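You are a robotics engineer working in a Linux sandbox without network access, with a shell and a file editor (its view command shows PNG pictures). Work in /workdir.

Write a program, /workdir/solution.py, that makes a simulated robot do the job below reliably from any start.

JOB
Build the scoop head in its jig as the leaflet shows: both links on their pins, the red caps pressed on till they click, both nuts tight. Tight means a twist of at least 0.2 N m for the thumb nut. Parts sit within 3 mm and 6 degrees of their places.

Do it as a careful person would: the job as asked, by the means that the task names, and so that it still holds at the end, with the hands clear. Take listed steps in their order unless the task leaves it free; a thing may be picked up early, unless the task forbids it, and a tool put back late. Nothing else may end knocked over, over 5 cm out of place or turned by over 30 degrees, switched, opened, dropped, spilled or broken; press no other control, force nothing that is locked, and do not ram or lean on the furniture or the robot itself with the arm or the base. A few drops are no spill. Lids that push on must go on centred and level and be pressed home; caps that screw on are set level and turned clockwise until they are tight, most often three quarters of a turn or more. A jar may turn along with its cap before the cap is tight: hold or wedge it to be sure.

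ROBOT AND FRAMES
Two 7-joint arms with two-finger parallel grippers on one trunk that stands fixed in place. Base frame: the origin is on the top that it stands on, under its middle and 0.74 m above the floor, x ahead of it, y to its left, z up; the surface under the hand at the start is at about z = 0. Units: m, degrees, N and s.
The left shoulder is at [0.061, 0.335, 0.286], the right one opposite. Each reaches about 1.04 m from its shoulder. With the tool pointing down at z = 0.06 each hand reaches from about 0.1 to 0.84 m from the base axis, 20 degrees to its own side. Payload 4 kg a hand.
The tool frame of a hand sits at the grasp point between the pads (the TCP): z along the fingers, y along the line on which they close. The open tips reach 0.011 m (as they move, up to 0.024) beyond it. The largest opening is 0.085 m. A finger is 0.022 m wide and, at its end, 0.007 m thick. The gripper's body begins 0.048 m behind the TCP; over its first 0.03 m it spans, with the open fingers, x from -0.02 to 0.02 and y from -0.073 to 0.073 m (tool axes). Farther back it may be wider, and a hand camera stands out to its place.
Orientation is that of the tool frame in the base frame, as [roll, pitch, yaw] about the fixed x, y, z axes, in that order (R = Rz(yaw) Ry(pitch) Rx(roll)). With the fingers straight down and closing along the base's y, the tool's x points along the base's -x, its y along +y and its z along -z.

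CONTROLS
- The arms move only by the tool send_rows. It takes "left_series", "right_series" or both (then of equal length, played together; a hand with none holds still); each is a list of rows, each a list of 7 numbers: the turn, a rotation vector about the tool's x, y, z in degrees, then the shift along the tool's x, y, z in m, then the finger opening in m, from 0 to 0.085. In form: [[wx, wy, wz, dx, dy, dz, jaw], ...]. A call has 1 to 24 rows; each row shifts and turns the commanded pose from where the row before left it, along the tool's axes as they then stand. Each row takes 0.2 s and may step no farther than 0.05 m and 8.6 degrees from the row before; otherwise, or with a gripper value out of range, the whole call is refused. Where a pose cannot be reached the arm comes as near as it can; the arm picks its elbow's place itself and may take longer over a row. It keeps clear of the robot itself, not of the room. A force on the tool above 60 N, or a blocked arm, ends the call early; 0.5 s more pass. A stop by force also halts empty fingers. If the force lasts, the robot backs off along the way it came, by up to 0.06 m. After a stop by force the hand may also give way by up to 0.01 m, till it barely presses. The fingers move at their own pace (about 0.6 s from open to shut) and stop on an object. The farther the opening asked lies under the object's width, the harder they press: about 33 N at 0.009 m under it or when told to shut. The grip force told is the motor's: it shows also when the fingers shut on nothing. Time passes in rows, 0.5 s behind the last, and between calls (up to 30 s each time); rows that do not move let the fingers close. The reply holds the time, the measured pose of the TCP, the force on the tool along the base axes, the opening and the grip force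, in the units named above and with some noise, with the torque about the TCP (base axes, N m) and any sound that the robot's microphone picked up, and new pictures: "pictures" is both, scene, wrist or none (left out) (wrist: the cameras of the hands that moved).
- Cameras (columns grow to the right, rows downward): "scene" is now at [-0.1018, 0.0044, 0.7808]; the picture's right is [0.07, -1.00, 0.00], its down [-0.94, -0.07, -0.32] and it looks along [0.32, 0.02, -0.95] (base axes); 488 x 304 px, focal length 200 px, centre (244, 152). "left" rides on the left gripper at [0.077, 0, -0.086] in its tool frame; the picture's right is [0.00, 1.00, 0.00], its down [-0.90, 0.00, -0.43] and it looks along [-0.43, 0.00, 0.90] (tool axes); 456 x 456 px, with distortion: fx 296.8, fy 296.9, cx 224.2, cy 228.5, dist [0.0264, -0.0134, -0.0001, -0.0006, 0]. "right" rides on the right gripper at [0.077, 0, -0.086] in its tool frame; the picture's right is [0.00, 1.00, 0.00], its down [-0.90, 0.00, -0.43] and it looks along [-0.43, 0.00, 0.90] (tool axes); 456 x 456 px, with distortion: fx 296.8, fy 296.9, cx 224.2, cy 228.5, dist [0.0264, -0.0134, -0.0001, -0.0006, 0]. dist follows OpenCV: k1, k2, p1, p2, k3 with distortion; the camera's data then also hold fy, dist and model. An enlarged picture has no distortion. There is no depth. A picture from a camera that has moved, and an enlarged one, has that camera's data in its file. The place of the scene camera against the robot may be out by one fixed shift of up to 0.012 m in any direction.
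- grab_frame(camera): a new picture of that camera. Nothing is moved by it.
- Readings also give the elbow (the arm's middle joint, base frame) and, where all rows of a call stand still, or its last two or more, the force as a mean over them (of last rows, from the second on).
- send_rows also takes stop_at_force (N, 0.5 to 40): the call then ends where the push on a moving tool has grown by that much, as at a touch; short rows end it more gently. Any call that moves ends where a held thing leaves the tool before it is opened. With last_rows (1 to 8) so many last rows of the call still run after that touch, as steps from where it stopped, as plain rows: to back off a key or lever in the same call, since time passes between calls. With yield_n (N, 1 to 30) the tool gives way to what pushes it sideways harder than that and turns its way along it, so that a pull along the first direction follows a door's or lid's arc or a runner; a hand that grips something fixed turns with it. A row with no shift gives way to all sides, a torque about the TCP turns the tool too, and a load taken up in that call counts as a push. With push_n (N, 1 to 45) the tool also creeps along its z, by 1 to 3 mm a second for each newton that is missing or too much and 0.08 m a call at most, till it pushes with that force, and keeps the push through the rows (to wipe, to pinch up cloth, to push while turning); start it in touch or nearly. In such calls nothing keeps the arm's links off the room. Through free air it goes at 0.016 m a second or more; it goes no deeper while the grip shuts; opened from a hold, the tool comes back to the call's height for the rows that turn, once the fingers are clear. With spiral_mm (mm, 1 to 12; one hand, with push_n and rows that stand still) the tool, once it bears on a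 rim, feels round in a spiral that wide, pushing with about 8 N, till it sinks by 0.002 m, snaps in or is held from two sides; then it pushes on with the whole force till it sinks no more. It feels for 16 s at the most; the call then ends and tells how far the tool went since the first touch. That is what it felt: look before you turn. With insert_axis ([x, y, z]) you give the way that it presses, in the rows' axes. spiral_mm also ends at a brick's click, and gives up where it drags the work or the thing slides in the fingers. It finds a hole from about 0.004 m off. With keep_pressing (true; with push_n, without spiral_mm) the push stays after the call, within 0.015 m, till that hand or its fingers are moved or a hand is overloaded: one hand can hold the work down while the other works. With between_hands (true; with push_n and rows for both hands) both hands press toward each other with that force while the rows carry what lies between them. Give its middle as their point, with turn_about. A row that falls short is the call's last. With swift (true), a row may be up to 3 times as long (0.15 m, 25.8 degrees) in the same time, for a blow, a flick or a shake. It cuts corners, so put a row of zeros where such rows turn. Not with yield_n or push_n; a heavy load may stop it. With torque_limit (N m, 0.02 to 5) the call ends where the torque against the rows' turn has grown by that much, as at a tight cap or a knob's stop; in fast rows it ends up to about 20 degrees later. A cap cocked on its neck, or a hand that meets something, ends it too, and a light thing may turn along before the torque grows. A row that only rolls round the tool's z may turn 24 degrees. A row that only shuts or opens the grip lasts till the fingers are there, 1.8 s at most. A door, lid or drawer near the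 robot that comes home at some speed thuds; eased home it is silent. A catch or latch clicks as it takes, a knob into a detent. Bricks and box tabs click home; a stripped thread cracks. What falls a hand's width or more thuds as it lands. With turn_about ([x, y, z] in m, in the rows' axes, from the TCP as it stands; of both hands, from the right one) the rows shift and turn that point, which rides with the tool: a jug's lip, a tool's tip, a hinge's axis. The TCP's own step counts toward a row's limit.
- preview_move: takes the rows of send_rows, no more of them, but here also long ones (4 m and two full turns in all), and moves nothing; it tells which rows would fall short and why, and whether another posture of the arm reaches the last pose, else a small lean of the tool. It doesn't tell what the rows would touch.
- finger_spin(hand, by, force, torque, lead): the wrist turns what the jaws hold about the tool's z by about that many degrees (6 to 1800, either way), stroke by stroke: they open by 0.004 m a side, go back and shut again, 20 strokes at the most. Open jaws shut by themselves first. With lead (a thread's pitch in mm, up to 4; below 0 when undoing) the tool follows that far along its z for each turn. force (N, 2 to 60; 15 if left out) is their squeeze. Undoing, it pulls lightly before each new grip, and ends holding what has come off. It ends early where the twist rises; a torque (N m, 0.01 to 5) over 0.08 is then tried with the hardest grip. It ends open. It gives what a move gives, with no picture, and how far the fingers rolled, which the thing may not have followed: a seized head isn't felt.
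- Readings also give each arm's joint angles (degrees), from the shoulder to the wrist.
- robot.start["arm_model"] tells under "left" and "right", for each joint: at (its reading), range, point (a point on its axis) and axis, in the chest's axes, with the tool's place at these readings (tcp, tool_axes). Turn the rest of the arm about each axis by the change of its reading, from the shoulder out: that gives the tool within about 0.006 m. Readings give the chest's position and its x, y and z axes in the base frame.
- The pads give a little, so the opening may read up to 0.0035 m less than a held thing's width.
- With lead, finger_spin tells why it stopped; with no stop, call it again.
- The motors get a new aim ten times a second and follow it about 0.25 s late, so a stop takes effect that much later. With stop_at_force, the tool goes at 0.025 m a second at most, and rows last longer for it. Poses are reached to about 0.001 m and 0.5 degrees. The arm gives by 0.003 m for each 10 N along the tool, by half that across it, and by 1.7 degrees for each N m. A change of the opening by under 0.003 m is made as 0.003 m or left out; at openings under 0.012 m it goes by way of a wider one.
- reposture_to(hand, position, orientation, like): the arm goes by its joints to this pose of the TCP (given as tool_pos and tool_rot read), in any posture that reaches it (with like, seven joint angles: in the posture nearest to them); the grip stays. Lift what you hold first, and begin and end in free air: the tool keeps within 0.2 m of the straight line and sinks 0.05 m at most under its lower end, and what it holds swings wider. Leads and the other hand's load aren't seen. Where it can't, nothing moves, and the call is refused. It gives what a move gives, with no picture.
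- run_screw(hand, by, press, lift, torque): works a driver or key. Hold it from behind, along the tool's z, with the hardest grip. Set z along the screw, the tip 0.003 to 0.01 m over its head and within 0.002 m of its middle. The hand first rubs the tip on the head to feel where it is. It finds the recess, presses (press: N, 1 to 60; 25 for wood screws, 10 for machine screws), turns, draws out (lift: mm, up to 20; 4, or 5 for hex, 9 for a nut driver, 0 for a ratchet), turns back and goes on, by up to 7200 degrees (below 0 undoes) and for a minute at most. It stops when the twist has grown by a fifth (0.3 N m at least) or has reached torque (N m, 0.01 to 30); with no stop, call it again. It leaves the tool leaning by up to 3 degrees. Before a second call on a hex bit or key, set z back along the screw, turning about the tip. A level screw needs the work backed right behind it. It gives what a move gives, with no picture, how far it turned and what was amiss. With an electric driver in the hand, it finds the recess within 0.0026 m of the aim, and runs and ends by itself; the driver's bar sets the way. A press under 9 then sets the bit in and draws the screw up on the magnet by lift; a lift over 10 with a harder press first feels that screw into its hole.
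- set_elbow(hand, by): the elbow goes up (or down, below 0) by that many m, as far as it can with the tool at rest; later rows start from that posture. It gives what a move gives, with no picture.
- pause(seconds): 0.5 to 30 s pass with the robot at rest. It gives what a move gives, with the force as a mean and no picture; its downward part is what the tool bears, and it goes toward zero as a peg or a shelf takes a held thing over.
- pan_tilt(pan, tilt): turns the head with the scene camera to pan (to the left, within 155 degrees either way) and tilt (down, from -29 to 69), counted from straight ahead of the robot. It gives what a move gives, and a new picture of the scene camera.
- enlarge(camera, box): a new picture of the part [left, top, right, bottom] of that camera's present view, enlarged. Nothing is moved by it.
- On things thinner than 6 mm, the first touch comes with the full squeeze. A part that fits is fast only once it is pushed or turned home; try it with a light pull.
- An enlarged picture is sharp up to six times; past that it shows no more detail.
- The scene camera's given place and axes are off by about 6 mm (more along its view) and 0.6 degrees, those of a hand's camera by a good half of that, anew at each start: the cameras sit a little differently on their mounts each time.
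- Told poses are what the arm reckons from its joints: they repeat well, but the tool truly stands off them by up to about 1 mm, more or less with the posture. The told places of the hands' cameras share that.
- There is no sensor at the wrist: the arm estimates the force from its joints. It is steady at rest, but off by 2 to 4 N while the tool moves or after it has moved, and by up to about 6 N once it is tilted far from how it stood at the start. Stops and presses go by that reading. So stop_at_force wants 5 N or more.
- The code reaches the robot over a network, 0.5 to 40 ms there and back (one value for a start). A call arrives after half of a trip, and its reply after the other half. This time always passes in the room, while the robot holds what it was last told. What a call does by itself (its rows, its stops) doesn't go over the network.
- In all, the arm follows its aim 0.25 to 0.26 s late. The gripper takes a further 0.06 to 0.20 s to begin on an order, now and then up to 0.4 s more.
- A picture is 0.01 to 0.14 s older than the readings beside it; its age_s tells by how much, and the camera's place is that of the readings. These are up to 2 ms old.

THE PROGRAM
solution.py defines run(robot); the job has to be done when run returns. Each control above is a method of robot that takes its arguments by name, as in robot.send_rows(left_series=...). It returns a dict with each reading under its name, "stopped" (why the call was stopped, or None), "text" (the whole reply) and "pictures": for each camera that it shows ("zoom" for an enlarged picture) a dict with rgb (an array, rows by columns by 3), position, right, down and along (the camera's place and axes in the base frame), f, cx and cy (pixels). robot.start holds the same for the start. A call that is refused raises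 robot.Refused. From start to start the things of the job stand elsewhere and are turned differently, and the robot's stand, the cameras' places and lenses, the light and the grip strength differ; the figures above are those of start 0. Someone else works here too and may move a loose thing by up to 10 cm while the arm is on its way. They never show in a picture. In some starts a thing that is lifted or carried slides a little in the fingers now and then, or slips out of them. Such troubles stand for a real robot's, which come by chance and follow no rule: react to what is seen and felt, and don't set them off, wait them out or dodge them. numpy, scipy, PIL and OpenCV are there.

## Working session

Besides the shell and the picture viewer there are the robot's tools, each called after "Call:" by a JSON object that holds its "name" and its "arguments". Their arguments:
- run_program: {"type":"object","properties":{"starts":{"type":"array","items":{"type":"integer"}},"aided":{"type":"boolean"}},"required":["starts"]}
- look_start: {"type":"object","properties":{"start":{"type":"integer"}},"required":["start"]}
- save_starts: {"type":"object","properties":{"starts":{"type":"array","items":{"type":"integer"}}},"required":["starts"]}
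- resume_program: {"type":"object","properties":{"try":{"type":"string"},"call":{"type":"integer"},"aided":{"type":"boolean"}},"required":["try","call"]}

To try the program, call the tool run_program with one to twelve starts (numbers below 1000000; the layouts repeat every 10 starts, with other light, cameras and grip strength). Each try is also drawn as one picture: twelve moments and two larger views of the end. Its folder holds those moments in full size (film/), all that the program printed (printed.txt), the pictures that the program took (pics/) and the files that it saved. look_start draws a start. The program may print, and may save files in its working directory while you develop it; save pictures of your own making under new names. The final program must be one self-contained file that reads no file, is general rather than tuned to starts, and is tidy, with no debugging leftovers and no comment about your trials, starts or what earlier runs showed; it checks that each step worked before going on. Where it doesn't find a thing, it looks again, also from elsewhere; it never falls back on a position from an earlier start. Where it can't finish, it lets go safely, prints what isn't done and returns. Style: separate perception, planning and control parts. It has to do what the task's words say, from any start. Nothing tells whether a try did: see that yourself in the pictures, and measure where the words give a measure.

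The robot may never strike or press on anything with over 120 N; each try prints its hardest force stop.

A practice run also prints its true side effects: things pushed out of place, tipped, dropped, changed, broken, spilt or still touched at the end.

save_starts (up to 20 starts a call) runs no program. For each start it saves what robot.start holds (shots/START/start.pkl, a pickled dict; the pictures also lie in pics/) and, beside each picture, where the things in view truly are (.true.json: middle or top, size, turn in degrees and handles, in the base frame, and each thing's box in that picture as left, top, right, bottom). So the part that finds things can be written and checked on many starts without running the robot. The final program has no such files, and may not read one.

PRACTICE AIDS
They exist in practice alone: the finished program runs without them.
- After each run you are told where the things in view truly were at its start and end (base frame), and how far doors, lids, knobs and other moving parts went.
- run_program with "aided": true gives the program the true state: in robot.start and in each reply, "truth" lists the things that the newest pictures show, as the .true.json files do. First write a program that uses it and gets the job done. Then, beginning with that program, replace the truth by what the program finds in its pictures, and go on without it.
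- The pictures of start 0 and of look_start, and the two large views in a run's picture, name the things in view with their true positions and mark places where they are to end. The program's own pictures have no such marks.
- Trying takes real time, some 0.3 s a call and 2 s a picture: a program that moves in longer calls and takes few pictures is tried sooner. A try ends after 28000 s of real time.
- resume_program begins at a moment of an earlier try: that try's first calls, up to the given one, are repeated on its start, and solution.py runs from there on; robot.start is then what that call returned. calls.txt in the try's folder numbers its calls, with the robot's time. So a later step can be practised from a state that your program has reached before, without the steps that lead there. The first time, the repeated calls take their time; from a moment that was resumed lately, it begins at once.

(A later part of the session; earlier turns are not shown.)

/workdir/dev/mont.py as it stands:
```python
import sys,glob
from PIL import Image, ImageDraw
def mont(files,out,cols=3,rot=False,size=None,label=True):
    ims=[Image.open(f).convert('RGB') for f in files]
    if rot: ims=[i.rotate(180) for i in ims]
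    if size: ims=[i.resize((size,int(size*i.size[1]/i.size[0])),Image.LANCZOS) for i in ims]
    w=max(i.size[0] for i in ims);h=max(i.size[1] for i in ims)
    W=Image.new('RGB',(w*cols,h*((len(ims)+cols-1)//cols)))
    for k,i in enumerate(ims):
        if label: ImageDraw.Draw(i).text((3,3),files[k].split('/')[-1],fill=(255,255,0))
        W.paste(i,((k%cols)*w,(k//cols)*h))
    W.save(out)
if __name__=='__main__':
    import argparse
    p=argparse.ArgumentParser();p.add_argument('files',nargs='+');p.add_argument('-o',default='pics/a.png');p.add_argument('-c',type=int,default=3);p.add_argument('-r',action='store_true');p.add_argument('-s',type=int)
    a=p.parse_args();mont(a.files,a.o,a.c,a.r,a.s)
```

View /workdir/pics/a.png

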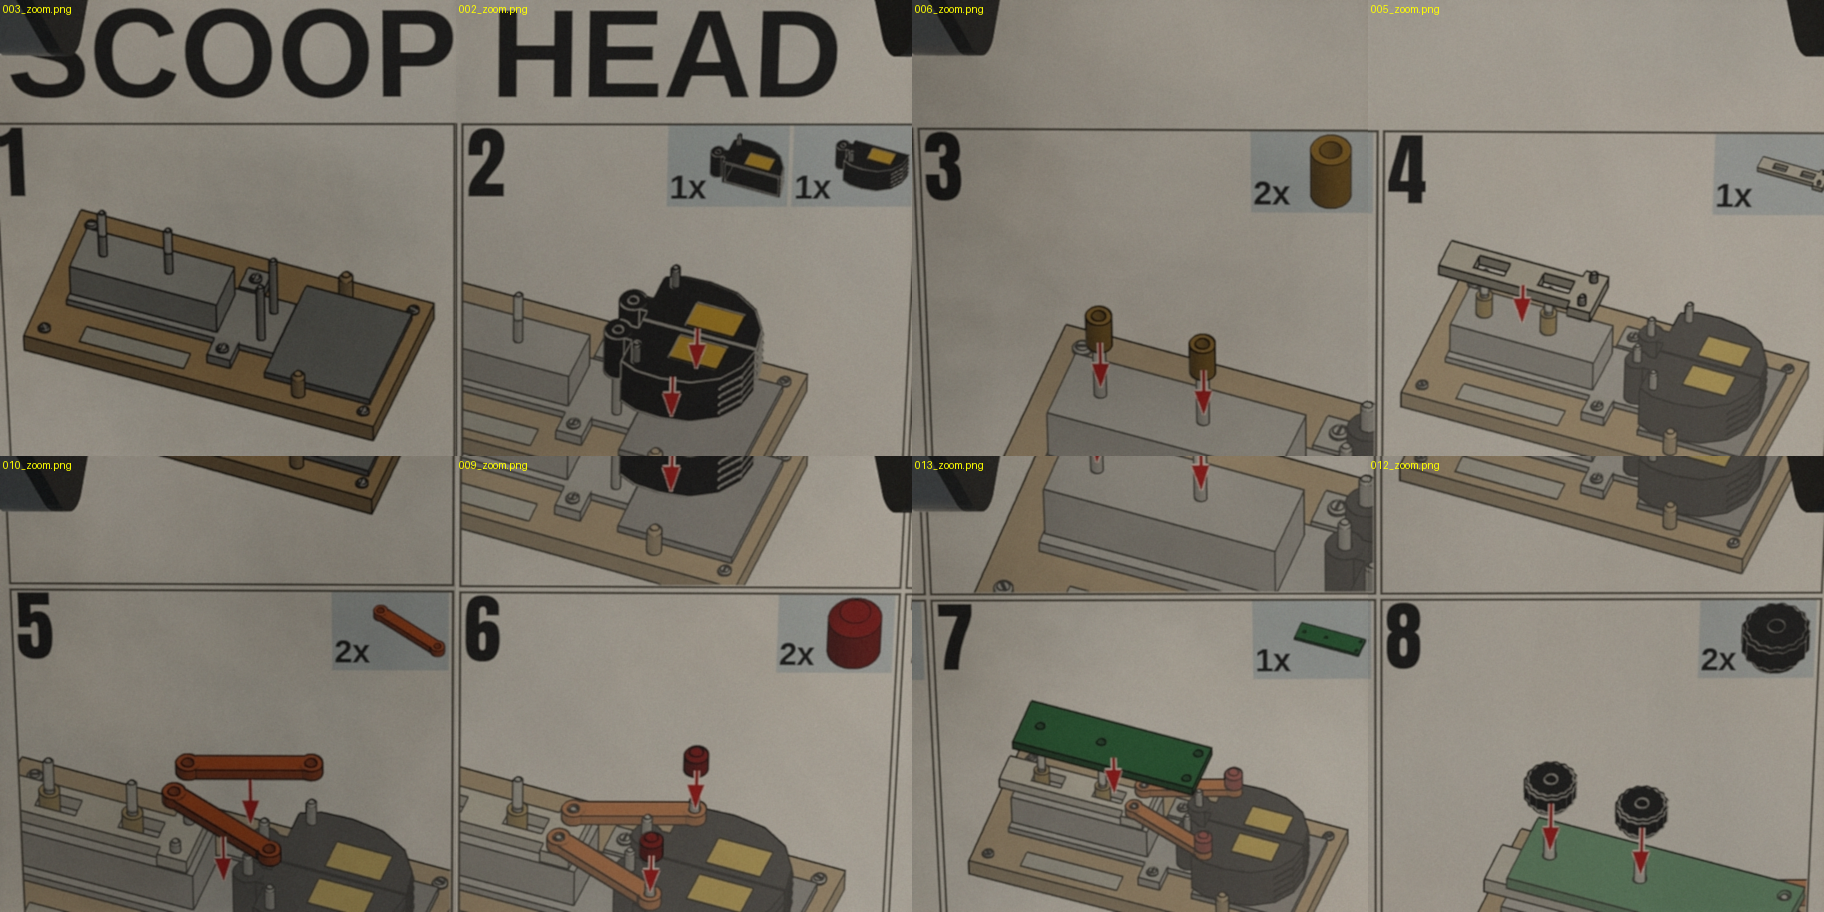

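View /workdir/pics/b.png

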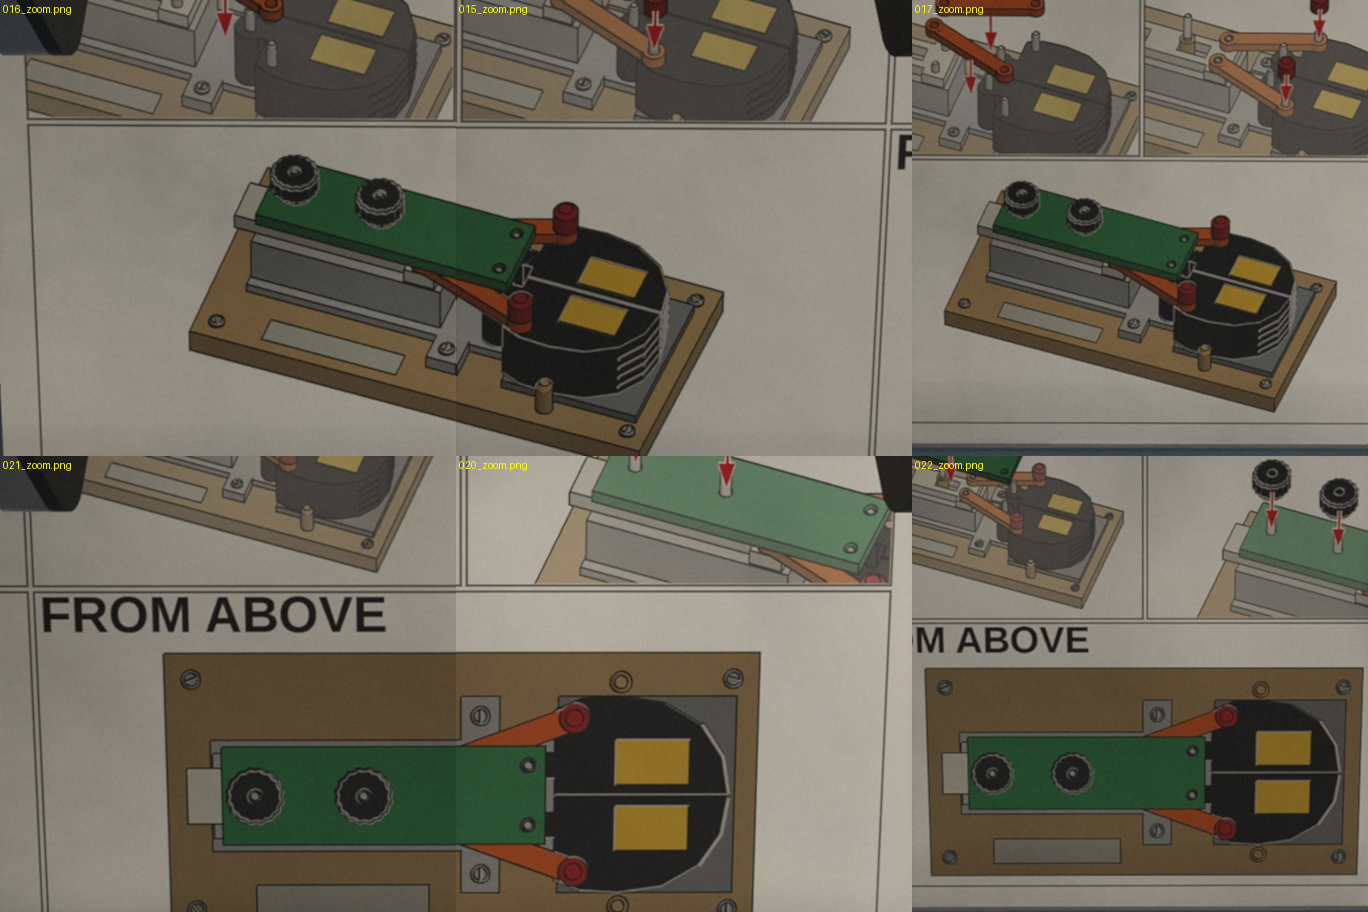

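```bash
cd /workdir; python3 - <<'EOF'
import json,pickle
for s in range(10):
    st=pickle.load(open(f'shots/{s}/start.pkl','rb'))
    print('---',s,st['left_tool_pos'],st['right_tool_pos'],st['head pan, tilt'],st['chest position'], st['pictures']['scene']['position'], st['pictures']['scene']['f'], st['pictures']['left']['f'], st['pictures']['right']['f'])
    seen=set()
    for c in ('scene','left','right'):
        for t in json.load(open(f'shots/{s}/pics/000_{c}.true.json'))['things']:
            k=(t['name'],tuple(t['centre']))
            if k in seen: continue
            seen.add(k)
            print('  ',t['name'],t['centre'],t['size'],t['yaw'],t['tilt'],t['foot_top_z'],{a:b for a,b in t.items() if a not in('name','centre','size','yaw','tilt','foot_top_z','box')} or '')
EOF
python3 dev/mont.py shots/[0-9]/pics/000_scene.png -c 3 -s 640 -o pics/a.png
```

```text
--- 0 [0.3977, 0.4983, 0.3344] [0.3757, 0.0098, 0.3715] [4.3, 71.2] [-0.0, -0.0001, 0.2858] [-0.1018  0.0044  0.7808] 200.1 296.8 296.8
   scoop jaw [0.278, 0.311, 0.029] [0.046, 0.101, 0.058] -98.0 0 [0.0, 0.058] 
   scoop jaw [0.003, -0.108, 0.029] [0.046, 0.101, 0.058] -117.0 0 [0.0, 0.058] 
   link [0.212, -0.262, 0.019] [0.084, 0.013, 0.008] -94.0 0 [0.015, 0.023] 
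   slider [0.367, 0.056, 0.009] [0.038, 0.12, 0.018] -160.0 0 [0.0, 0.018] 
   cover plate [0.258, -0.123, 0.004] [0.046, 0.148, 0.008] -117.0 0 [0.0, 0.008] 
   pin cap [0.336, 0.169, 0.007] [0.014, 0.014, 0.014] -156.0 0 [0.0, 0.015] 
   thumb nut [0.394, 0.396, 0.009] [0.027, 0.027, 0.018] -18.0 0 [0.0, 0.018] 
   pin cap [0.236, -0.092, 0.015] [0.014, 0.014, 0.014] 13.0 0 [0.008, 0.023] 
   thumb nut [0.413, -0.381, 0.009] [0.027, 0.027, 0.018] -111.0 0 [0.0, 0.018] 
   scoop leaflet [0.559, 0.092, 0.133] [0.42, 0.193, 0.265] -94.0 0 [0.0, 0.265] 
   parts board [0.181, 0.483, 0.009] [0.13, 0.17, 0.017] -70.0 0 [0.0, 0.017] 
   insulating tape [0.622, 0.545, 0.01] [0.062, 0.062, 0.019] -90.0 0 [0.0, 0.019] 
--- 1 [0.5425, 0.0294, 0.3015] [0.2182, -0.6372, 0.3646] [-15.8, 66.1] [0.0, 0.0001, 0.2858] [-0.096  -0.0181  0.7863] 223.8 296.8 296.8
   scoop jaw [0.166, 0.031, 0.029] [0.046, 0.101, 0.058] -156.0 0 [0.0, 0.058] 
   link [0.278, 0.171, 0.019] [0.084, 0.013, 0.008] -93.0 0 [0.015, 0.023] 
   scoop jaw [0.372, -0.411, 0.029] [0.046, 0.101, 0.058] -93.0 0 [0.0, 0.058] 
   bush [0.337, -0.637, 0.018] [0.012, 0.011, 0.019] -8.0 0 [0.008, 0.027] 
   link [0.215, -0.586, 0.019] [0.084, 0.013, 0.008] -91.0 0 [0.015, 0.023] 
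   slider [0.343, 0.007, 0.009] [0.038, 0.12, 0.018] -2.0 0 [0.0, 0.018] 
   cover plate [0.187, -0.446, 0.004] [0.046, 0.148, 0.008] -65.0 0 [0.0, 0.008] 
   thumb nut [0.291, 0.048, 0.009] [0.027, 0.027, 0.018] 79.0 0 [0.0, 0.018] 
   pin cap [0.139, -0.594, 0.007] [0.014, 0.014, 0.014] 149.0 0 [0.0, 0.015] 
   thumb nut [0.131, -0.522, 0.009] [0.027, 0.027, 0.018] -133.0 0 [0.0, 0.018] 
   scoop leaflet [0.554, -0.211, 0.133] [0.42, 0.193, 0.265] -93.0 0 [0.0, 0.265] 
   parts board [0.272, -0.587, 0.009] [0.13, 0.17, 0.017] -91.0 0 [0.0, 0.017] 
   insulating tape [0.622, 0.245, 0.01] [0.062, 0.062, 0.019] -90.0 0 [0.0, 0.019] 
   parts board [0.335, 0.168, 0.009] [0.13, 0.17, 0.017] -93.0 0 [0.0, 0.017] 
--- 2 [0.3918, 0.3771, 0.2977] [0.3762, -0.0104, 0.2896] [0.3, 69.2] [-0.0002, -0.0001, 0.2857] [-9.840e-02  3.000e-04  7.828e-01] 215.9 296.8 296.8
   scoop jaw [0.369, 0.064, 0.029] [0.046, 0.101, 0.058] -102.0 0 [0.0, 0.058] 
   bush [0.281, 0.421, 0.01] [0.012, 0.011, 0.019] 164.0 0 [0.0, 0.019] 
   link [0.45, 0.474, 0.019] [0.084, 0.013, 0.008] -113.0 0 [0.015, 0.023] 
   scoop jaw [0.278, -0.036, 0.029] [0.046, 0.101, 0.058] -78.0 0 [0.0, 0.058] 
   slider [0.201, 0.324, 0.009] [0.038, 0.12, 0.018] -14.0 0 [0.0, 0.018] 
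   cover plate [0.11, -0.079, 0.004] [0.046, 0.148, 0.008] -166.0 0 [0.0, 0.008] 
   pin cap [0.483, 0.167, 0.007] [0.014, 0.014, 0.014] -125.0 0 [0.0, 0.015] 
   thumb nut [0.466, 0.231, 0.009] [0.027, 0.027, 0.018] -167.0 0 [0.0, 0.018] 
   thumb nut [0.269, -0.209, 0.009] [0.027, 0.027, 0.018] 109.0 0 [0.0, 0.018] 
   scoop leaflet [0.514, -0.047, 0.133] [0.42, 0.193, 0.265] -131.0 0 [0.0, 0.265] 
   parts board [0.502, 0.452, 0.009] [0.13, 0.17, 0.017] -113.0 0 [0.0, 0.017] 
--- 3 [0.5438, 0.0172, 0.2968] [0.5166, -0.3836, 0.3014] [-30.5, 67.4] [-0.0, 0.0001, 0.2859] [-0.1044 -0.0327  0.7848] 192.0 296.8 296.8
   scoop jaw [0.269, -0.201, 0.029] [0.046, 0.101, 0.058] 71.0 0 [0.0, 0.058] 
   link [0.069, -0.224, 0.019] [0.084, 0.013, 0.008] 4.0 0 [0.015, 0.023] 
   scoop jaw [0.571, -0.206, 0.029] [0.046, 0.101, 0.058] 73.0 0 [0.0, 0.058] 
   bush [0.913, -0.175, 0.01] [0.012, 0.011, 0.019] 119.0 0 [0.0, 0.019] 
   link [0.8, -0.159, 0.019] [0.084, 0.013, 0.008] 3.0 0 [0.015, 0.023] 
   slider [0.053, 0.182, 0.009] [0.038, 0.12, 0.018] -110.0 0 [0.0, 0.018] 
   cover plate [0.554, 0.072, 0.004] [0.046, 0.148, 0.008] -82.0 0 [0.0, 0.008] 
   pin cap [0.749, 0.018, 0.007] [0.014, 0.014, 0.014] -41.0 0 [0.0, 0.015] 
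   thumb nut [0.662, 0.051, 0.009] [0.027, 0.027, 0.018] 161.0 0 [0.0, 0.018] 
   scoop leaflet [0.436, 0.238, 0.133] [0.42, 0.193, 0.265] -1.0 0 [0.0, 0.265] 
   parts board [0.797, -0.102, 0.009] [0.13, 0.17, 0.017] 3.0 0 [0.0, 0.017] 
--- 4 [0.478, 0.2585, 0.3385] [0.3659, -0.0885, 0.3499] [-6.4, 67.7] [-0.0, 0.0001, 0.2858] [-0.0963 -0.0071  0.7845] 224.5 296.8 296.8
   scoop jaw [0.112, 0.07, 0.029] [0.046, 0.101, 0.058] -9.0 0 [0.0, 0.058] 
   bush [0.36, 0.099, 0.01] [0.012, 0.011, 0.019] -44.0 0 [0.0, 0.019] 
   link [0.186, 0.291, 0.019] [0.084, 0.013, 0.008] -85.0 0 [0.015, 0.023] 
   scoop jaw [0.246, -0.319, 0.029] [0.046, 0.101, 0.058] 84.0 0 [0.0, 0.058] 
   bush [0.221, -0.268, 0.01] [0.012, 0.011, 0.019] 46.0 0 [0.0, 0.019] 
   slider [0.201, 0.169, 0.009] [0.038, 0.12, 0.018] -100.0 0 [0.0, 0.018] 
   cover plate [0.351, -0.182, 0.004] [0.046, 0.148, 0.008] 10.0 0 [0.0, 0.008] 
   pin cap [0.305, 0.088, 0.007] [0.014, 0.014, 0.014] -5.0 0 [0.0, 0.015] 
   thumb nut [0.312, 0.267, 0.017] [0.027, 0.027, 0.018] 102.0 0 [0.008, 0.026] 
   scoop leaflet [0.526, 0.019, 0.133] [0.42, 0.193, 0.265] -82.0 0 [0.0, 0.265] 
   insulating tape [0.622, 0.345, 0.01] [0.062, 0.062, 0.019] -90.0 0 [0.0, 0.019] 
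   parts board [0.243, 0.297, 0.009] [0.13, 0.17, 0.017] -85.0 0 [0.0, 0.017] 
--- 5 [0.5417, 0.0397, 0.3145] [0.3589, -0.2874, 0.3613] [-15.8, 68.4] [0.0002, -0.0, 0.2858] [-0.0995 -0.0172  0.7837] 207.2 296.8 296.8
   scoop jaw [0.126, 0.122, 0.029] [0.046, 0.101, 0.058] -114.0 0 [0.0, 0.058] 
   link [0.309, 0.21, 0.019] [0.084, 0.013, 0.008] -110.0 0 [0.015, 0.023] 
   scoop jaw [0.067, -0.501, 0.029] [0.046, 0.101, 0.058] -55.0 0 [0.0, 0.058] 
   link [0.215, -0.624, 0.019] [0.084, 0.013, 0.008] -84.0 0 [0.015, 0.023] 
   slider [0.324, 0.009, 0.009] [0.038, 0.12, 0.018] -36.0 0 [0.0, 0.018] 
   cover plate [0.258, -0.409, 0.004] [0.046, 0.148, 0.008] -107.0 0 [0.0, 0.008] 
   thumb nut [0.391, 0.142, 0.017] [0.027, 0.027, 0.018] 73.0 0 [0.008, 0.026] 
   pin cap [0.35, -0.335, 0.007] [0.014, 0.014, 0.014] -122.0 0 [0.0, 0.015] 
   scoop leaflet [0.528, -0.14, 0.133] [0.42, 0.193, 0.265] -98.0 0 [0.0, 0.265] 
   insulating tape [0.622, 0.245, 0.01] [0.062, 0.062, 0.019] -90.0 0 [0.0, 0.019] 
   parts board [0.362, 0.191, 0.009] [0.13, 0.17, 0.017] -110.0 0 [0.0, 0.017] 
--- 6 [0.4542, -0.0693, 0.3684] [0.4146, -0.5075, 0.3383] [-38.0, 63.6] [0.0002, 0.0, 0.286] [-0.1046 -0.0434  0.7893] 188.4 296.8 296.8
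   scoop jaw [0.193, -0.293, 0.029] [0.046, 0.101, 0.058] -15.0 0 [0.0, 0.058] 
   link [0.09, 0.097, 0.019] [0.084, 0.013, 0.008] -42.0 0 [0.015, 0.023] 
   scoop jaw [0.337, -0.377, 0.029] [0.046, 0.101, 0.058] 138.0 0 [0.0, 0.058] 
   bush [0.439, -0.309, 0.01] [0.012, 0.011, 0.019] -180.0 0 [0.0, 0.019] 
   link [0.52, -0.532, 0.019] [0.084, 0.013, 0.008] -75.0 0 [0.015, 0.023] 
   slider [0.096, -0.098, 0.009] [0.038, 0.12, 0.018] -3.0 0 [0.0, 0.018] 
   cover plate [0.481, -0.352, 0.004] [0.046, 0.148, 0.008] -41.0 0 [0.0, 0.008] 
   thumb nut [0.174, 0.031, 0.009] [0.027, 0.027, 0.018] -98.0 0 [0.0, 0.018] 
   pin cap [0.665, -0.251, 0.007] [0.014, 0.014, 0.014] -30.0 0 [0.0, 0.015] 
   thumb nut [0.503, -0.342, 0.017] [0.027, 0.027, 0.018] 32.0 0 [0.008, 0.026] 
   scoop leaflet [0.553, -0.012, 0.133] [0.42, 0.193, 0.265] -34.0 0 [0.0, 0.265] 
   parts board [0.575, -0.517, 0.009] [0.13, 0.17, 0.017] -75.0 0 [0.0, 0.017] 
--- 7 [0.5419, -0.0483, 0.3033] [0.4596, -0.4832, 0.3626] [-31.0, 68.8] [-0.0001, -0.0002, 0.2859] [-0.1066 -0.0322  0.7833] 243.1 296.8 296.8
   scoop jaw [0.332, 0.041, 0.029] [0.046, 0.101, 0.058] -120.0 0 [0.0, 0.058] 
   bush [0.412, 0.033, 0.01] [0.012, 0.011, 0.019] 109.0 0 [0.0, 0.019] 
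   link [0.197, 0.209, 0.019] [0.084, 0.013, 0.008] -76.0 0 [0.015, 0.023] 
   scoop jaw [0.093, -0.572, 0.029] [0.046, 0.101, 0.058] 12.0 0 [0.0, 0.058] 
   slider [0.149, 0.033, 0.009] [0.038, 0.12, 0.018] -60.0 0 [0.0, 0.018] 
   cover plate [0.367, -0.319, 0.004] [0.046, 0.148, 0.008] -175.0 0 [0.0, 0.008] 
   thumb nut [0.062, 0.182, 0.009] [0.027, 0.027, 0.018] -118.0 0 [0.0, 0.018] 
   pin cap [0.458, -0.492, 0.007] [0.014, 0.014, 0.014] -134.0 0 [0.0, 0.015] 
   thumb nut [0.302, -0.74, 0.009] [0.027, 0.027, 0.018] -120.0 0 [0.0, 0.018] 
   scoop leaflet [0.539, -0.148, 0.133] [0.42, 0.193, 0.265] -90.0 0 [0.0, 0.265] 
   safety goggles [0.592, -0.665, 0.037] [0.164, 0.159, 0.076] -105.0 1 [-0.001, 0.076] 
   insulating tape [0.622, 0.245, 0.01] [0.062, 0.062, 0.019] -90.0 0 [0.0, 0.019] 
   parts board [0.247, -0.58, 0.009] [0.13, 0.17, 0.017] -90.0 0 [0.0, 0.017] 
--- 8 [0.4514, 0.0884, 0.2896] [0.4144, -0.3519, 0.326] [-13.7, 68.0] [-0.0, -0.0, 0.2858] [-0.0981 -0.015   0.7842] 240.4 296.8 296.8
   scoop jaw [0.04, -0.129, 0.029] [0.046, 0.101, 0.058] 23.0 0 [0.0, 0.058] 
   link [0.275, 0.292, 0.019] [0.084, 0.013, 0.008] -62.0 0 [0.015, 0.023] 
   scoop jaw [0.191, -0.275, 0.029] [0.046, 0.101, 0.058] -100.0 0 [0.0, 0.058] 
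   bush [0.336, -0.301, 0.01] [0.012, 0.011, 0.019] -4.0 0 [0.0, 0.019] 
   slider [0.338, 0.115, 0.009] [0.038, 0.12, 0.018] 80.0 0 [0.0, 0.018] 
   cover plate [0.22, -0.358, 0.004] [0.046, 0.148, 0.008] -87.0 0 [0.0, 0.008] 
   thumb nut [0.13, 0.16, 0.009] [0.027, 0.027, 0.018] -119.0 0 [0.0, 0.018] 
   pin cap [0.325, -0.369, 0.007] [0.014, 0.014, 0.014] -42.0 0 [0.0, 0.015] 
   thumb nut [0.407, -0.204, 0.009] [0.027, 0.027, 0.018] -8.0 0 [0.0, 0.018] 
   scoop leaflet [0.549, -0.17, 0.133] [0.42, 0.193, 0.265] -90.0 0 [0.0, 0.265] 
   safety goggles [0.592, -0.565, 0.037] [0.164, 0.159, 0.076] -105.0 1 [-0.001, 0.076] 
   parts board [0.325, 0.319, 0.009] [0.13, 0.17, 0.017] -62.0 0 [0.0, 0.017] 
   insulating tape [0.622, 0.345, 0.01] [0.062, 0.062, 0.019] -90.0 0 [0.0, 0.019] 
   parts board [0.16, -0.511, 0.009] [0.13, 0.17, 0.017] -87.0 0 [0.0, 0.017] 
--- 9 [0.4518, 0.5337, 0.3004] [0.3762, 0.0065, 0.3274] [-3.9, 68.8] [0.0001, -0.0001, 0.2859] [-0.0978 -0.0043  0.7833] 202.4 296.8 296.8
   scoop jaw [0.37, 0.184, 0.029] [0.046, 0.101, 0.058] 21.0 0 [0.0, 0.058] 
   scoop jaw [0.112, 0.115, 0.029] [0.046, 0.101, 0.058] -170.0 0 [0.0, 0.058] 
   link [0.176, -0.302, 0.019] [0.084, 0.013, 0.008] -86.0 0 [0.015, 0.023] 
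   slider [0.436, 0.428, 0.009] [0.038, 0.12, 0.018] -35.0 0 [0.0, 0.018] 
   cover plate [0.33, -0.065, 0.004] [0.046, 0.148, 0.008] -82.0 0 [0.0, 0.008] 
   pin cap [0.325, 0.335, 0.007] [0.014, 0.014, 0.014] 81.0 0 [0.0, 0.015] 
   thumb nut [0.226, 0.35, 0.009] [0.027, 0.027, 0.018] -146.0 0 [0.0, 0.018] 
   pin cap [0.435, -0.212, 0.007] [0.014, 0.014, 0.014] -172.0 0 [0.0, 0.015] 
   thumb nut [0.309, -0.346, 0.017] [0.027, 0.027, 0.018] -69.0 0 [0.008, 0.026] 
   scoop leaflet [0.565, 0.1, 0.133] [0.42, 0.193, 0.265] -84.0 0 [0.0, 0.265] 
   insulating tape [0.622, 0.545, 0.01] [0.062, 0.062, 0.019] -90.0 0 [0.0, 0.019] 
   parts board [0.234, 0.502, 0.009] [0.13, 0.17, 0.017] -79.0 0 [0.0, 0.017] 
```

View /workdir/pics/a.png

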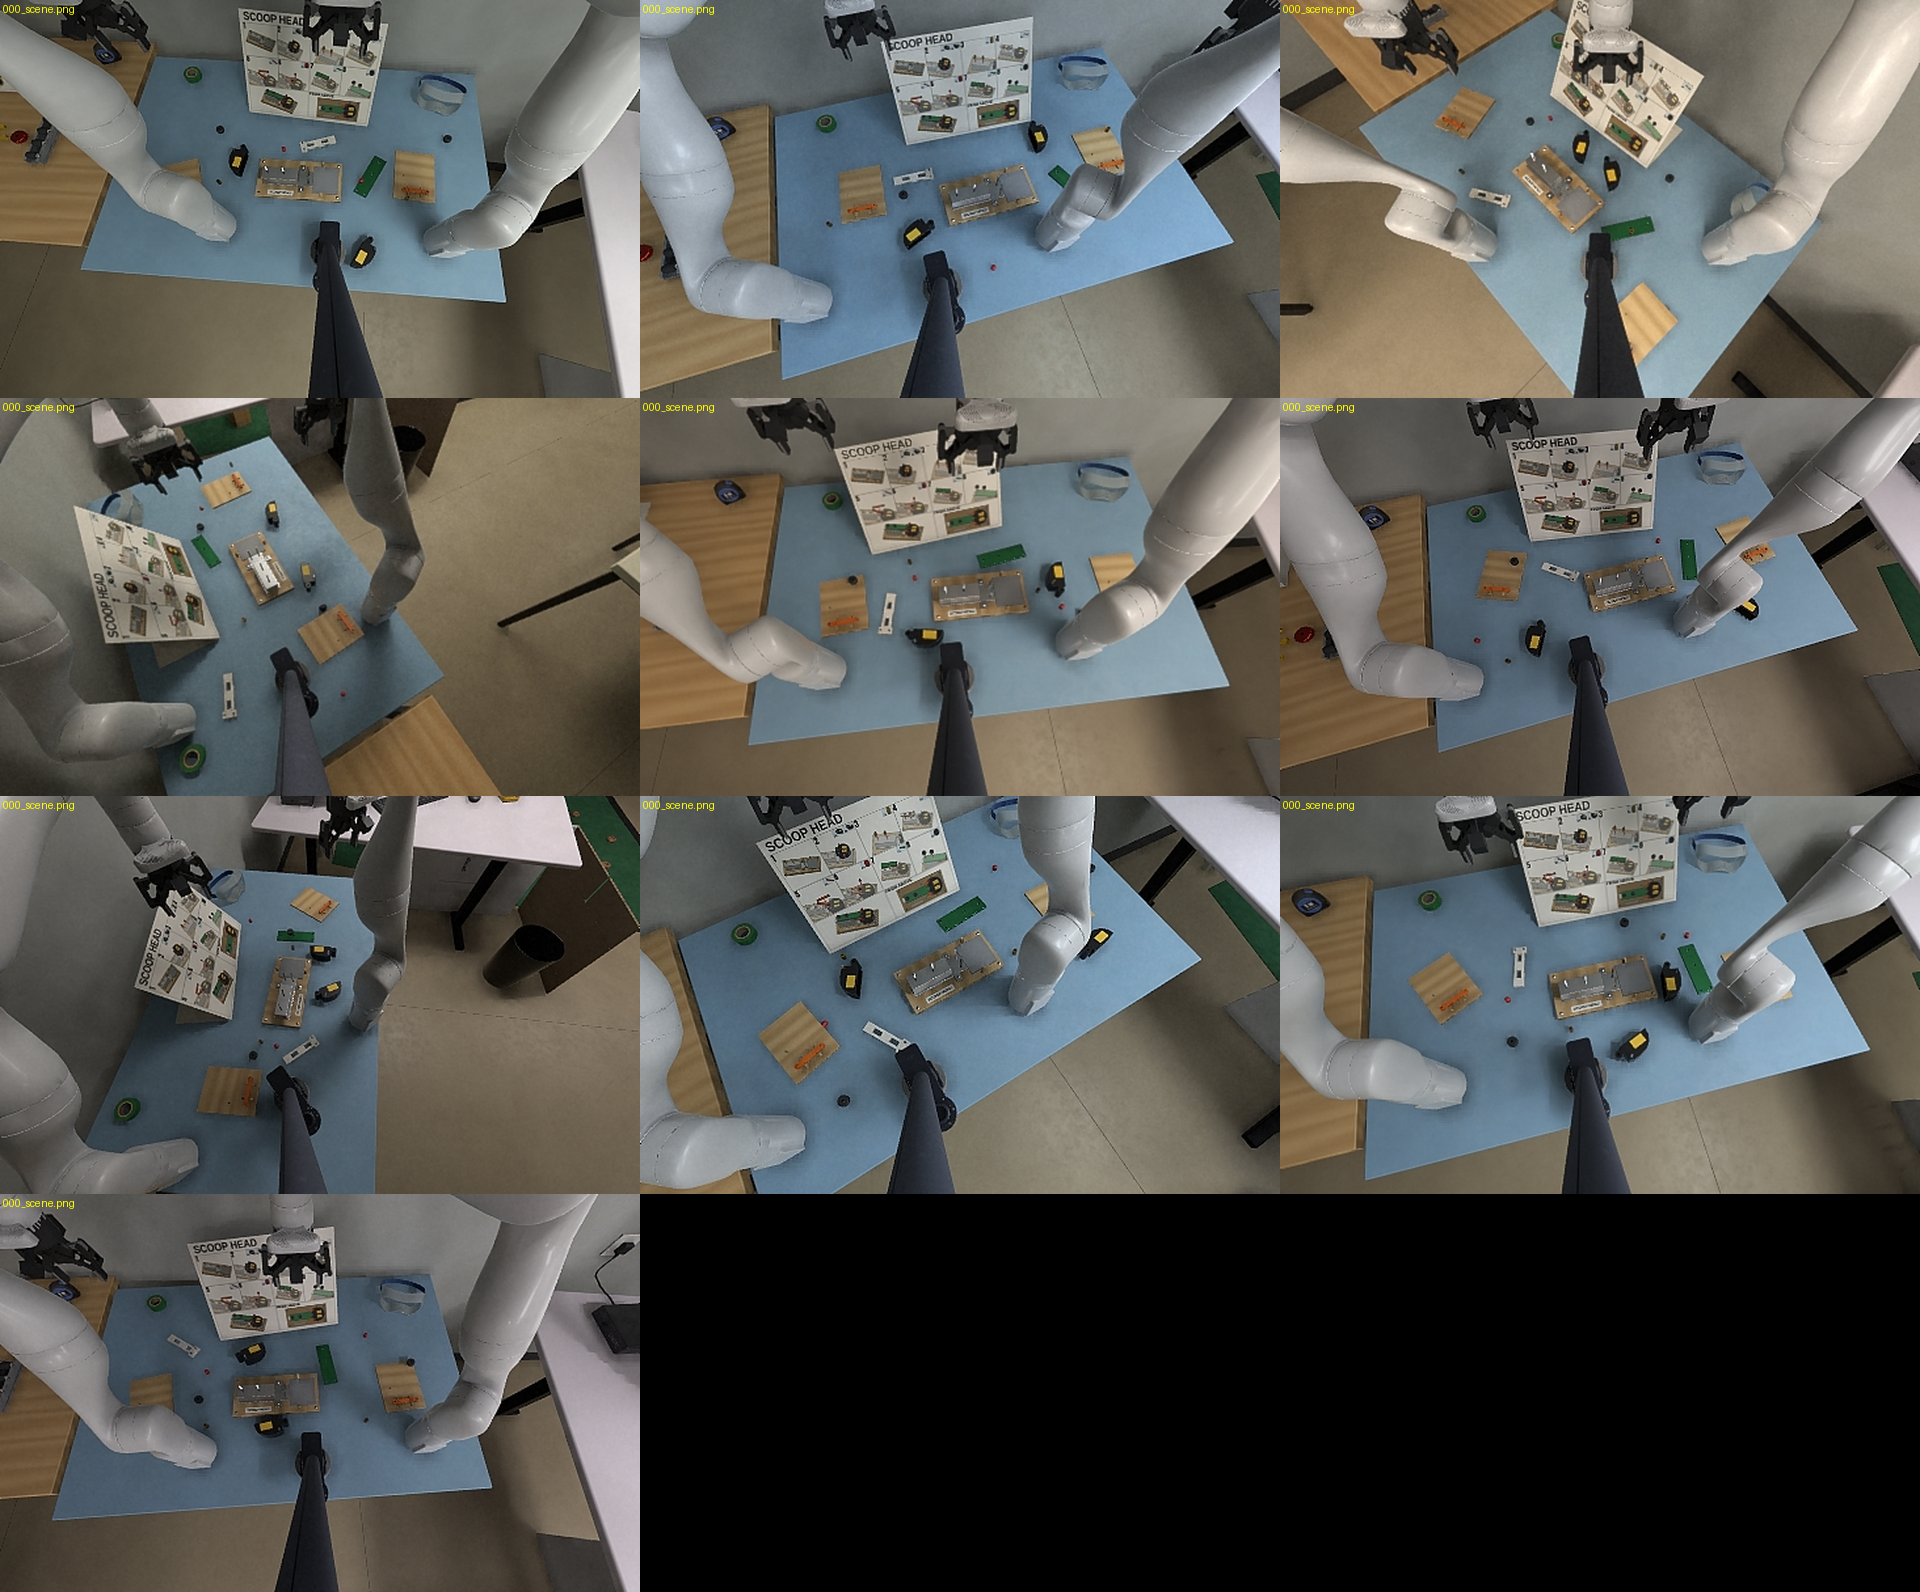

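```bash
cd /workdir; cat > dev/base.py <<'EOF'
import numpy as np, cv2, math, pickle
from scipy.spatial.transform import Rotation as Rot
CAMP=np.array([0.077,0,-0.086]); CAMZ=np.array([-0.431,0,0.902])
CAMR=np.array([[0,1,0],[-0.902,0,-0.431],[-0.431,0,0.902]]).T
def down(yaw):
    return Rot.from_euler('xyz',[180,0,yaw],degrees=True).as_matrix()
def rpy(R): return Rot.from_matrix(R).as_euler('xyz',degrees=True).tolist()
def ry(a): return Rot.from_euler('y',a,degrees=True).as_matrix()
def rz(a): return Rot.from_euler('z',a,degrees=True).as_matrix()
def rx(a): return Rot.from_euler('x',a,degrees=True).as_matrix()
SHOTS=[]
LAST={}
def goto(robot,hand,p,R):
    try:
        r=robot.reposture_to(hand=hand,position=list(map(float,p)),orientation=rpy(R))
    except robot.Refused as e:
        print('refused',p,e); return None
    r=robot.pause(seconds=0.5)
    LAST.update(r)
    if r['stopped']: print(r['text'])
    return r
def look(robot,hand,target,dist,R,off=10):
    d=np.array([-math.sin(math.radians(off)),0,math.cos(math.radians(off))])
    return goto(robot,hand,np.array(target)-R@(CAMP+d*dist),R)
def zoom(robot,hand,target,half,tag=''):
    p=np.array(LAST[hand+'_tool_pos']); R=Rot.from_euler('xyz',LAST[hand+'_tool_rot'],degrees=True).as_matrix()
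    c=CAMR.T@(R.T@(np.array(target)-p)-CAMP)
    u,v=224.2+296.8*c[0]/c[2],228.5+296.8*c[1]/c[2]; h=min(228,max(38,296.8*half/c[2]))
    u=np.clip(u,h,456-h); v=np.clip(v,h,456-h)
    r=robot.enlarge(camera=hand,box=[int(u-h),int(v-h),int(u-h)+int(2*h),int(v-h)+int(2*h)])
    z=dict(r['pictures']['zoom']); z.update(tag=tag,hand=hand,tool_pos=p,tool_R=R,joints=LAST[hand+'_joint angles'],keys=list(r.keys()))
    SHOTS.append(z)
    return z
def dump():
    pickle.dump(SHOTS,open('shots.pkl','wb'))
EOF
cat dev/base.py > solution.py; cat >> solution.py <<'EOF'
def run(robot):
    goto(robot,'left',[0.3,0.5,0.3],down(180))
    c=np.array([0.235,0.085,0.02])
    A=np.array([0.245,0.15,0.055]); B=np.array([0.24,0.07,0.04])
    for yaw,tilt in ((180,0),(225,0),(270,0),(135,0),(90,0),(0,0),(270,-30),(225,-40),(315,-30),(180,20)):
        R=down(yaw)@ry(tilt)
        if look(robot,'right',c,0.27,R,off=8) is None: continue
        zoom(robot,'right',c,0.15,'jig')
        zoom(robot,'right',A,0.055,'A')
        zoom(robot,'right',B,0.055,'B')
    dump()
EOF
```

```text
(no output)
```

Call:
{"name": "run_program", "arguments": {"starts": [0]}}

```text
start 0: the program ran to its end; ended at 56 s after 52 calls; force stops 0; side effects: none; picture: runs/005_start0/film.png
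truly, at the start (base frame, m): scoop jaw middle [0.278, 0.311, 0.029], turned -98.0 degrees; scoop jaw middle [0.003, -0.108, 0.029], turned -117.0 degrees; link middle [0.212, -0.262, 0.019], turned -94.0 degrees; slider middle [0.367, 0.056, 0.009], turned -160.0 degrees; cover plate middle [0.258, -0.123, 0.004], turned -117.0 degrees; pin cap middle [0.336, 0.169, 0.007], turned -156.0 degrees; thumb nut middle [0.394, 0.396, 0.009], turned -18.0 degrees; pin cap middle [0.236, -0.092, 0.015], turned 13.0 degrees; thumb nut middle [0.413, -0.381, 0.009], turned -111.0 degrees; scoop leaflet middle [0.559, 0.092, 0.133], turned -94.0 degrees; parts board middle [0.181, 0.483, 0.009], turned -70.0 degrees; insulating tape middle [0.622, 0.545, 0.01], turned -90.0 degrees
truly, at the end (base frame, m): scoop jaw middle [0.278, 0.311, 0.029], turned -98.0 degrees; scoop jaw middle [0.003, -0.108, 0.029], turned -117.0 degrees; link middle [0.212, -0.262, 0.019], turned -94.0 degrees; slider middle [0.367, 0.056, 0.009], turned -160.0 degrees; cover plate middle [0.258, -0.123, 0.004], turned -117.0 degrees; pin cap middle [0.336, 0.169, 0.007], turned -156.0 degrees; thumb nut middle [0.394, 0.396, 0.009], turned -18.0 degrees; pin cap middle [0.236, -0.092, 0.015], turned 13.0 degrees; thumb nut middle [0.413, -0.381, 0.009], turned -111.0 degrees; scoop leaflet middle [0.559, 0.092, 0.133], turned -94.0 degrees; parts board middle [0.181, 0.483, 0.009], turned -70.0 degrees; parts board middle [0.269, -0.265, 0.009], turned -94.0 degrees; insulating tape middle [0.622, 0.545, 0.01], turned -90.0 degrees
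```

```bash
cd /workdir; ls runs/005_start0 runs/005_start0/pics | head -20; python3 dev/mont.py $(ls runs/005_start0/pics/*zoom.png | head -12) -c 4
```

```text
runs/005_start0:
calls.txt
film
film.png
pics
printed.txt
shots.pkl
solution.py

runs/005_start0/pics:
000_left.json
000_left.png
000_right.json
000_right.png
000_scene.json
000_scene.png
006_zoom.json
006_zoom.png
007_zoom.json
007_zoom.png
```

View /workdir/pics/a.png

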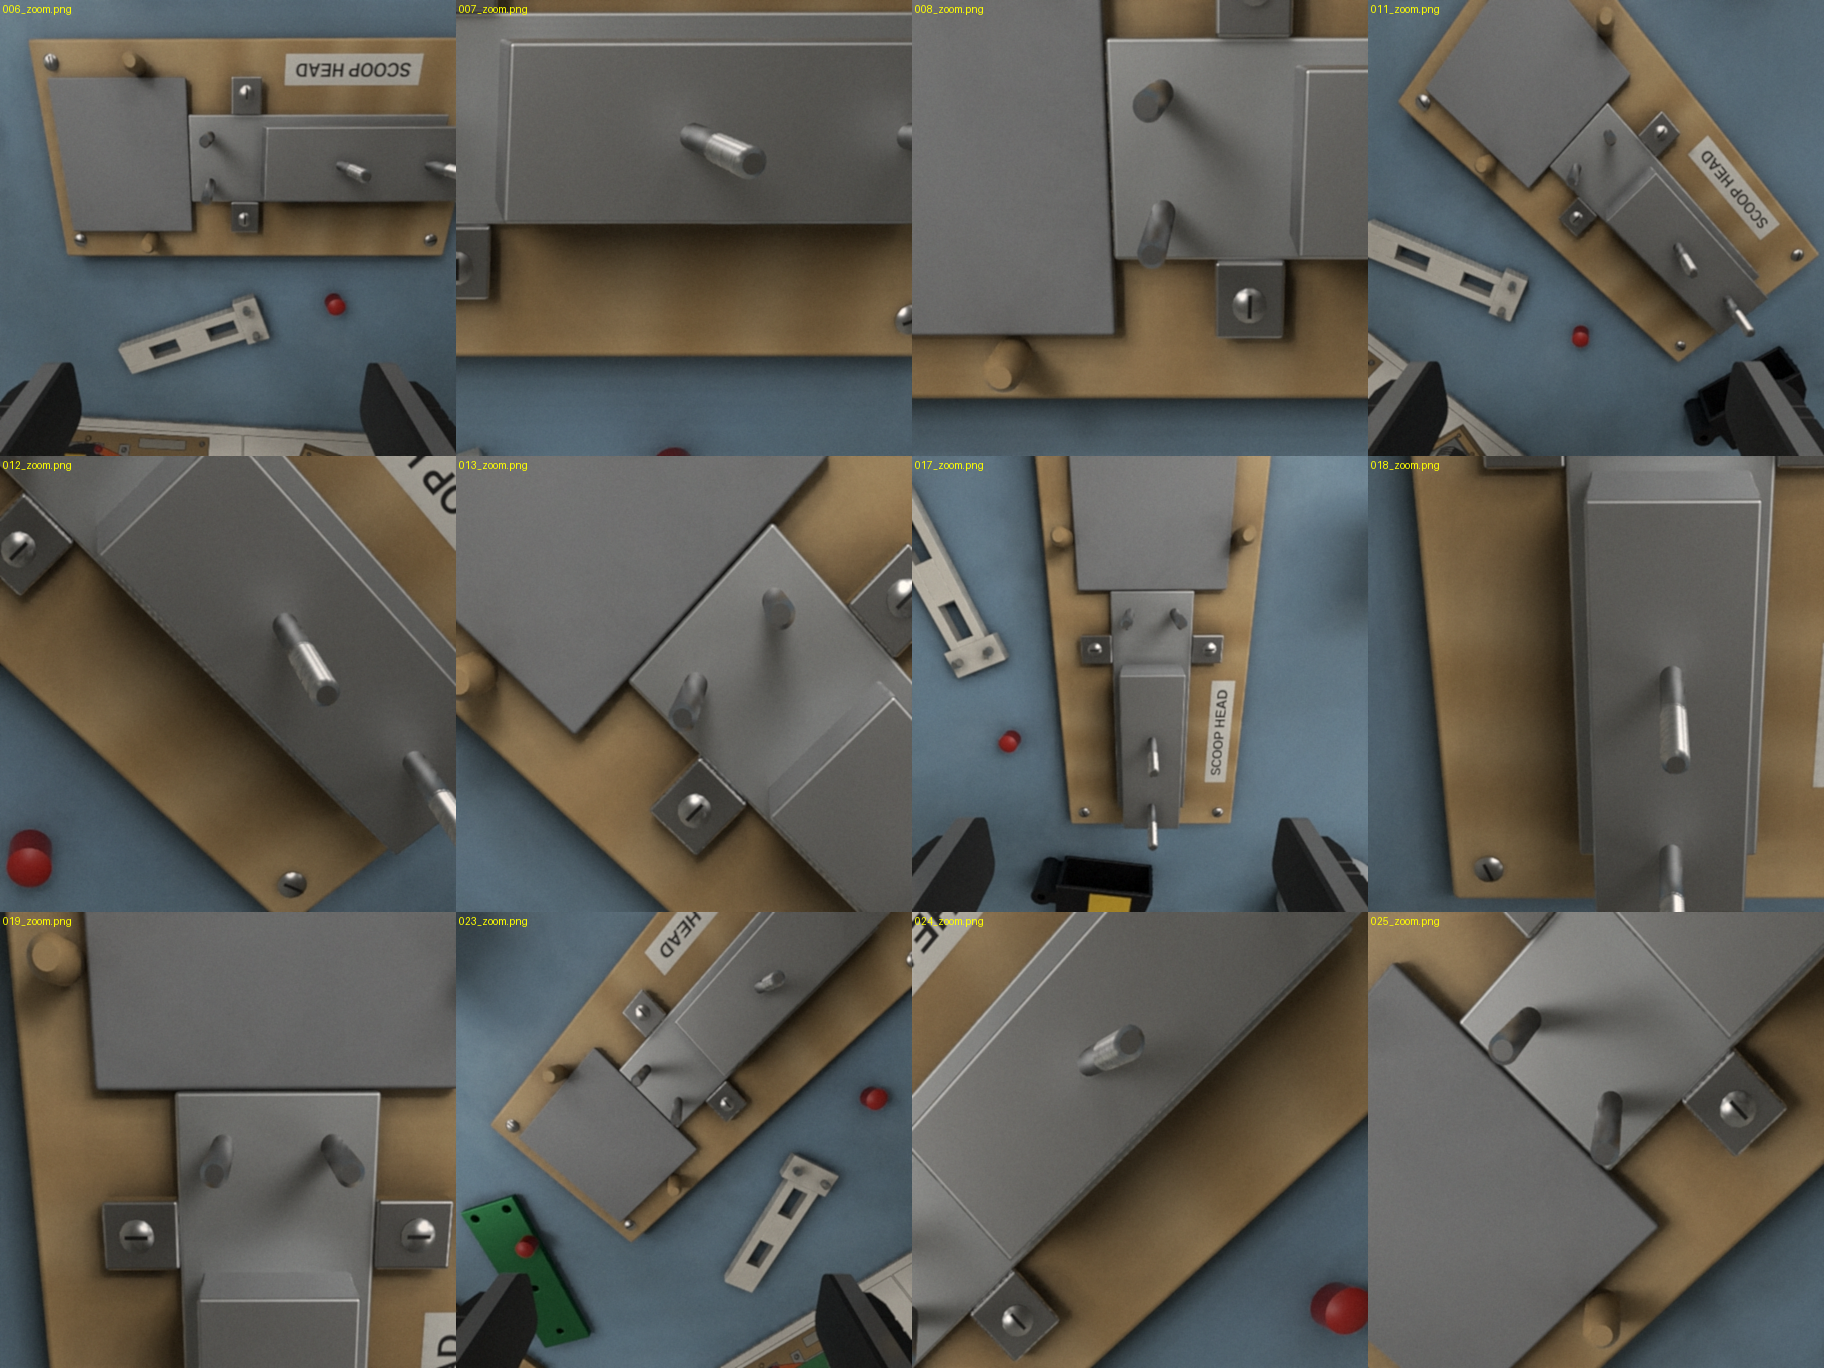

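```bash
cd /workdir; python3 dev/mont.py $(ls runs/005_start0/pics/*zoom.png | tail -12) -c 4; cat runs/005_start0/printed.txt
```

```text
(no output)
```

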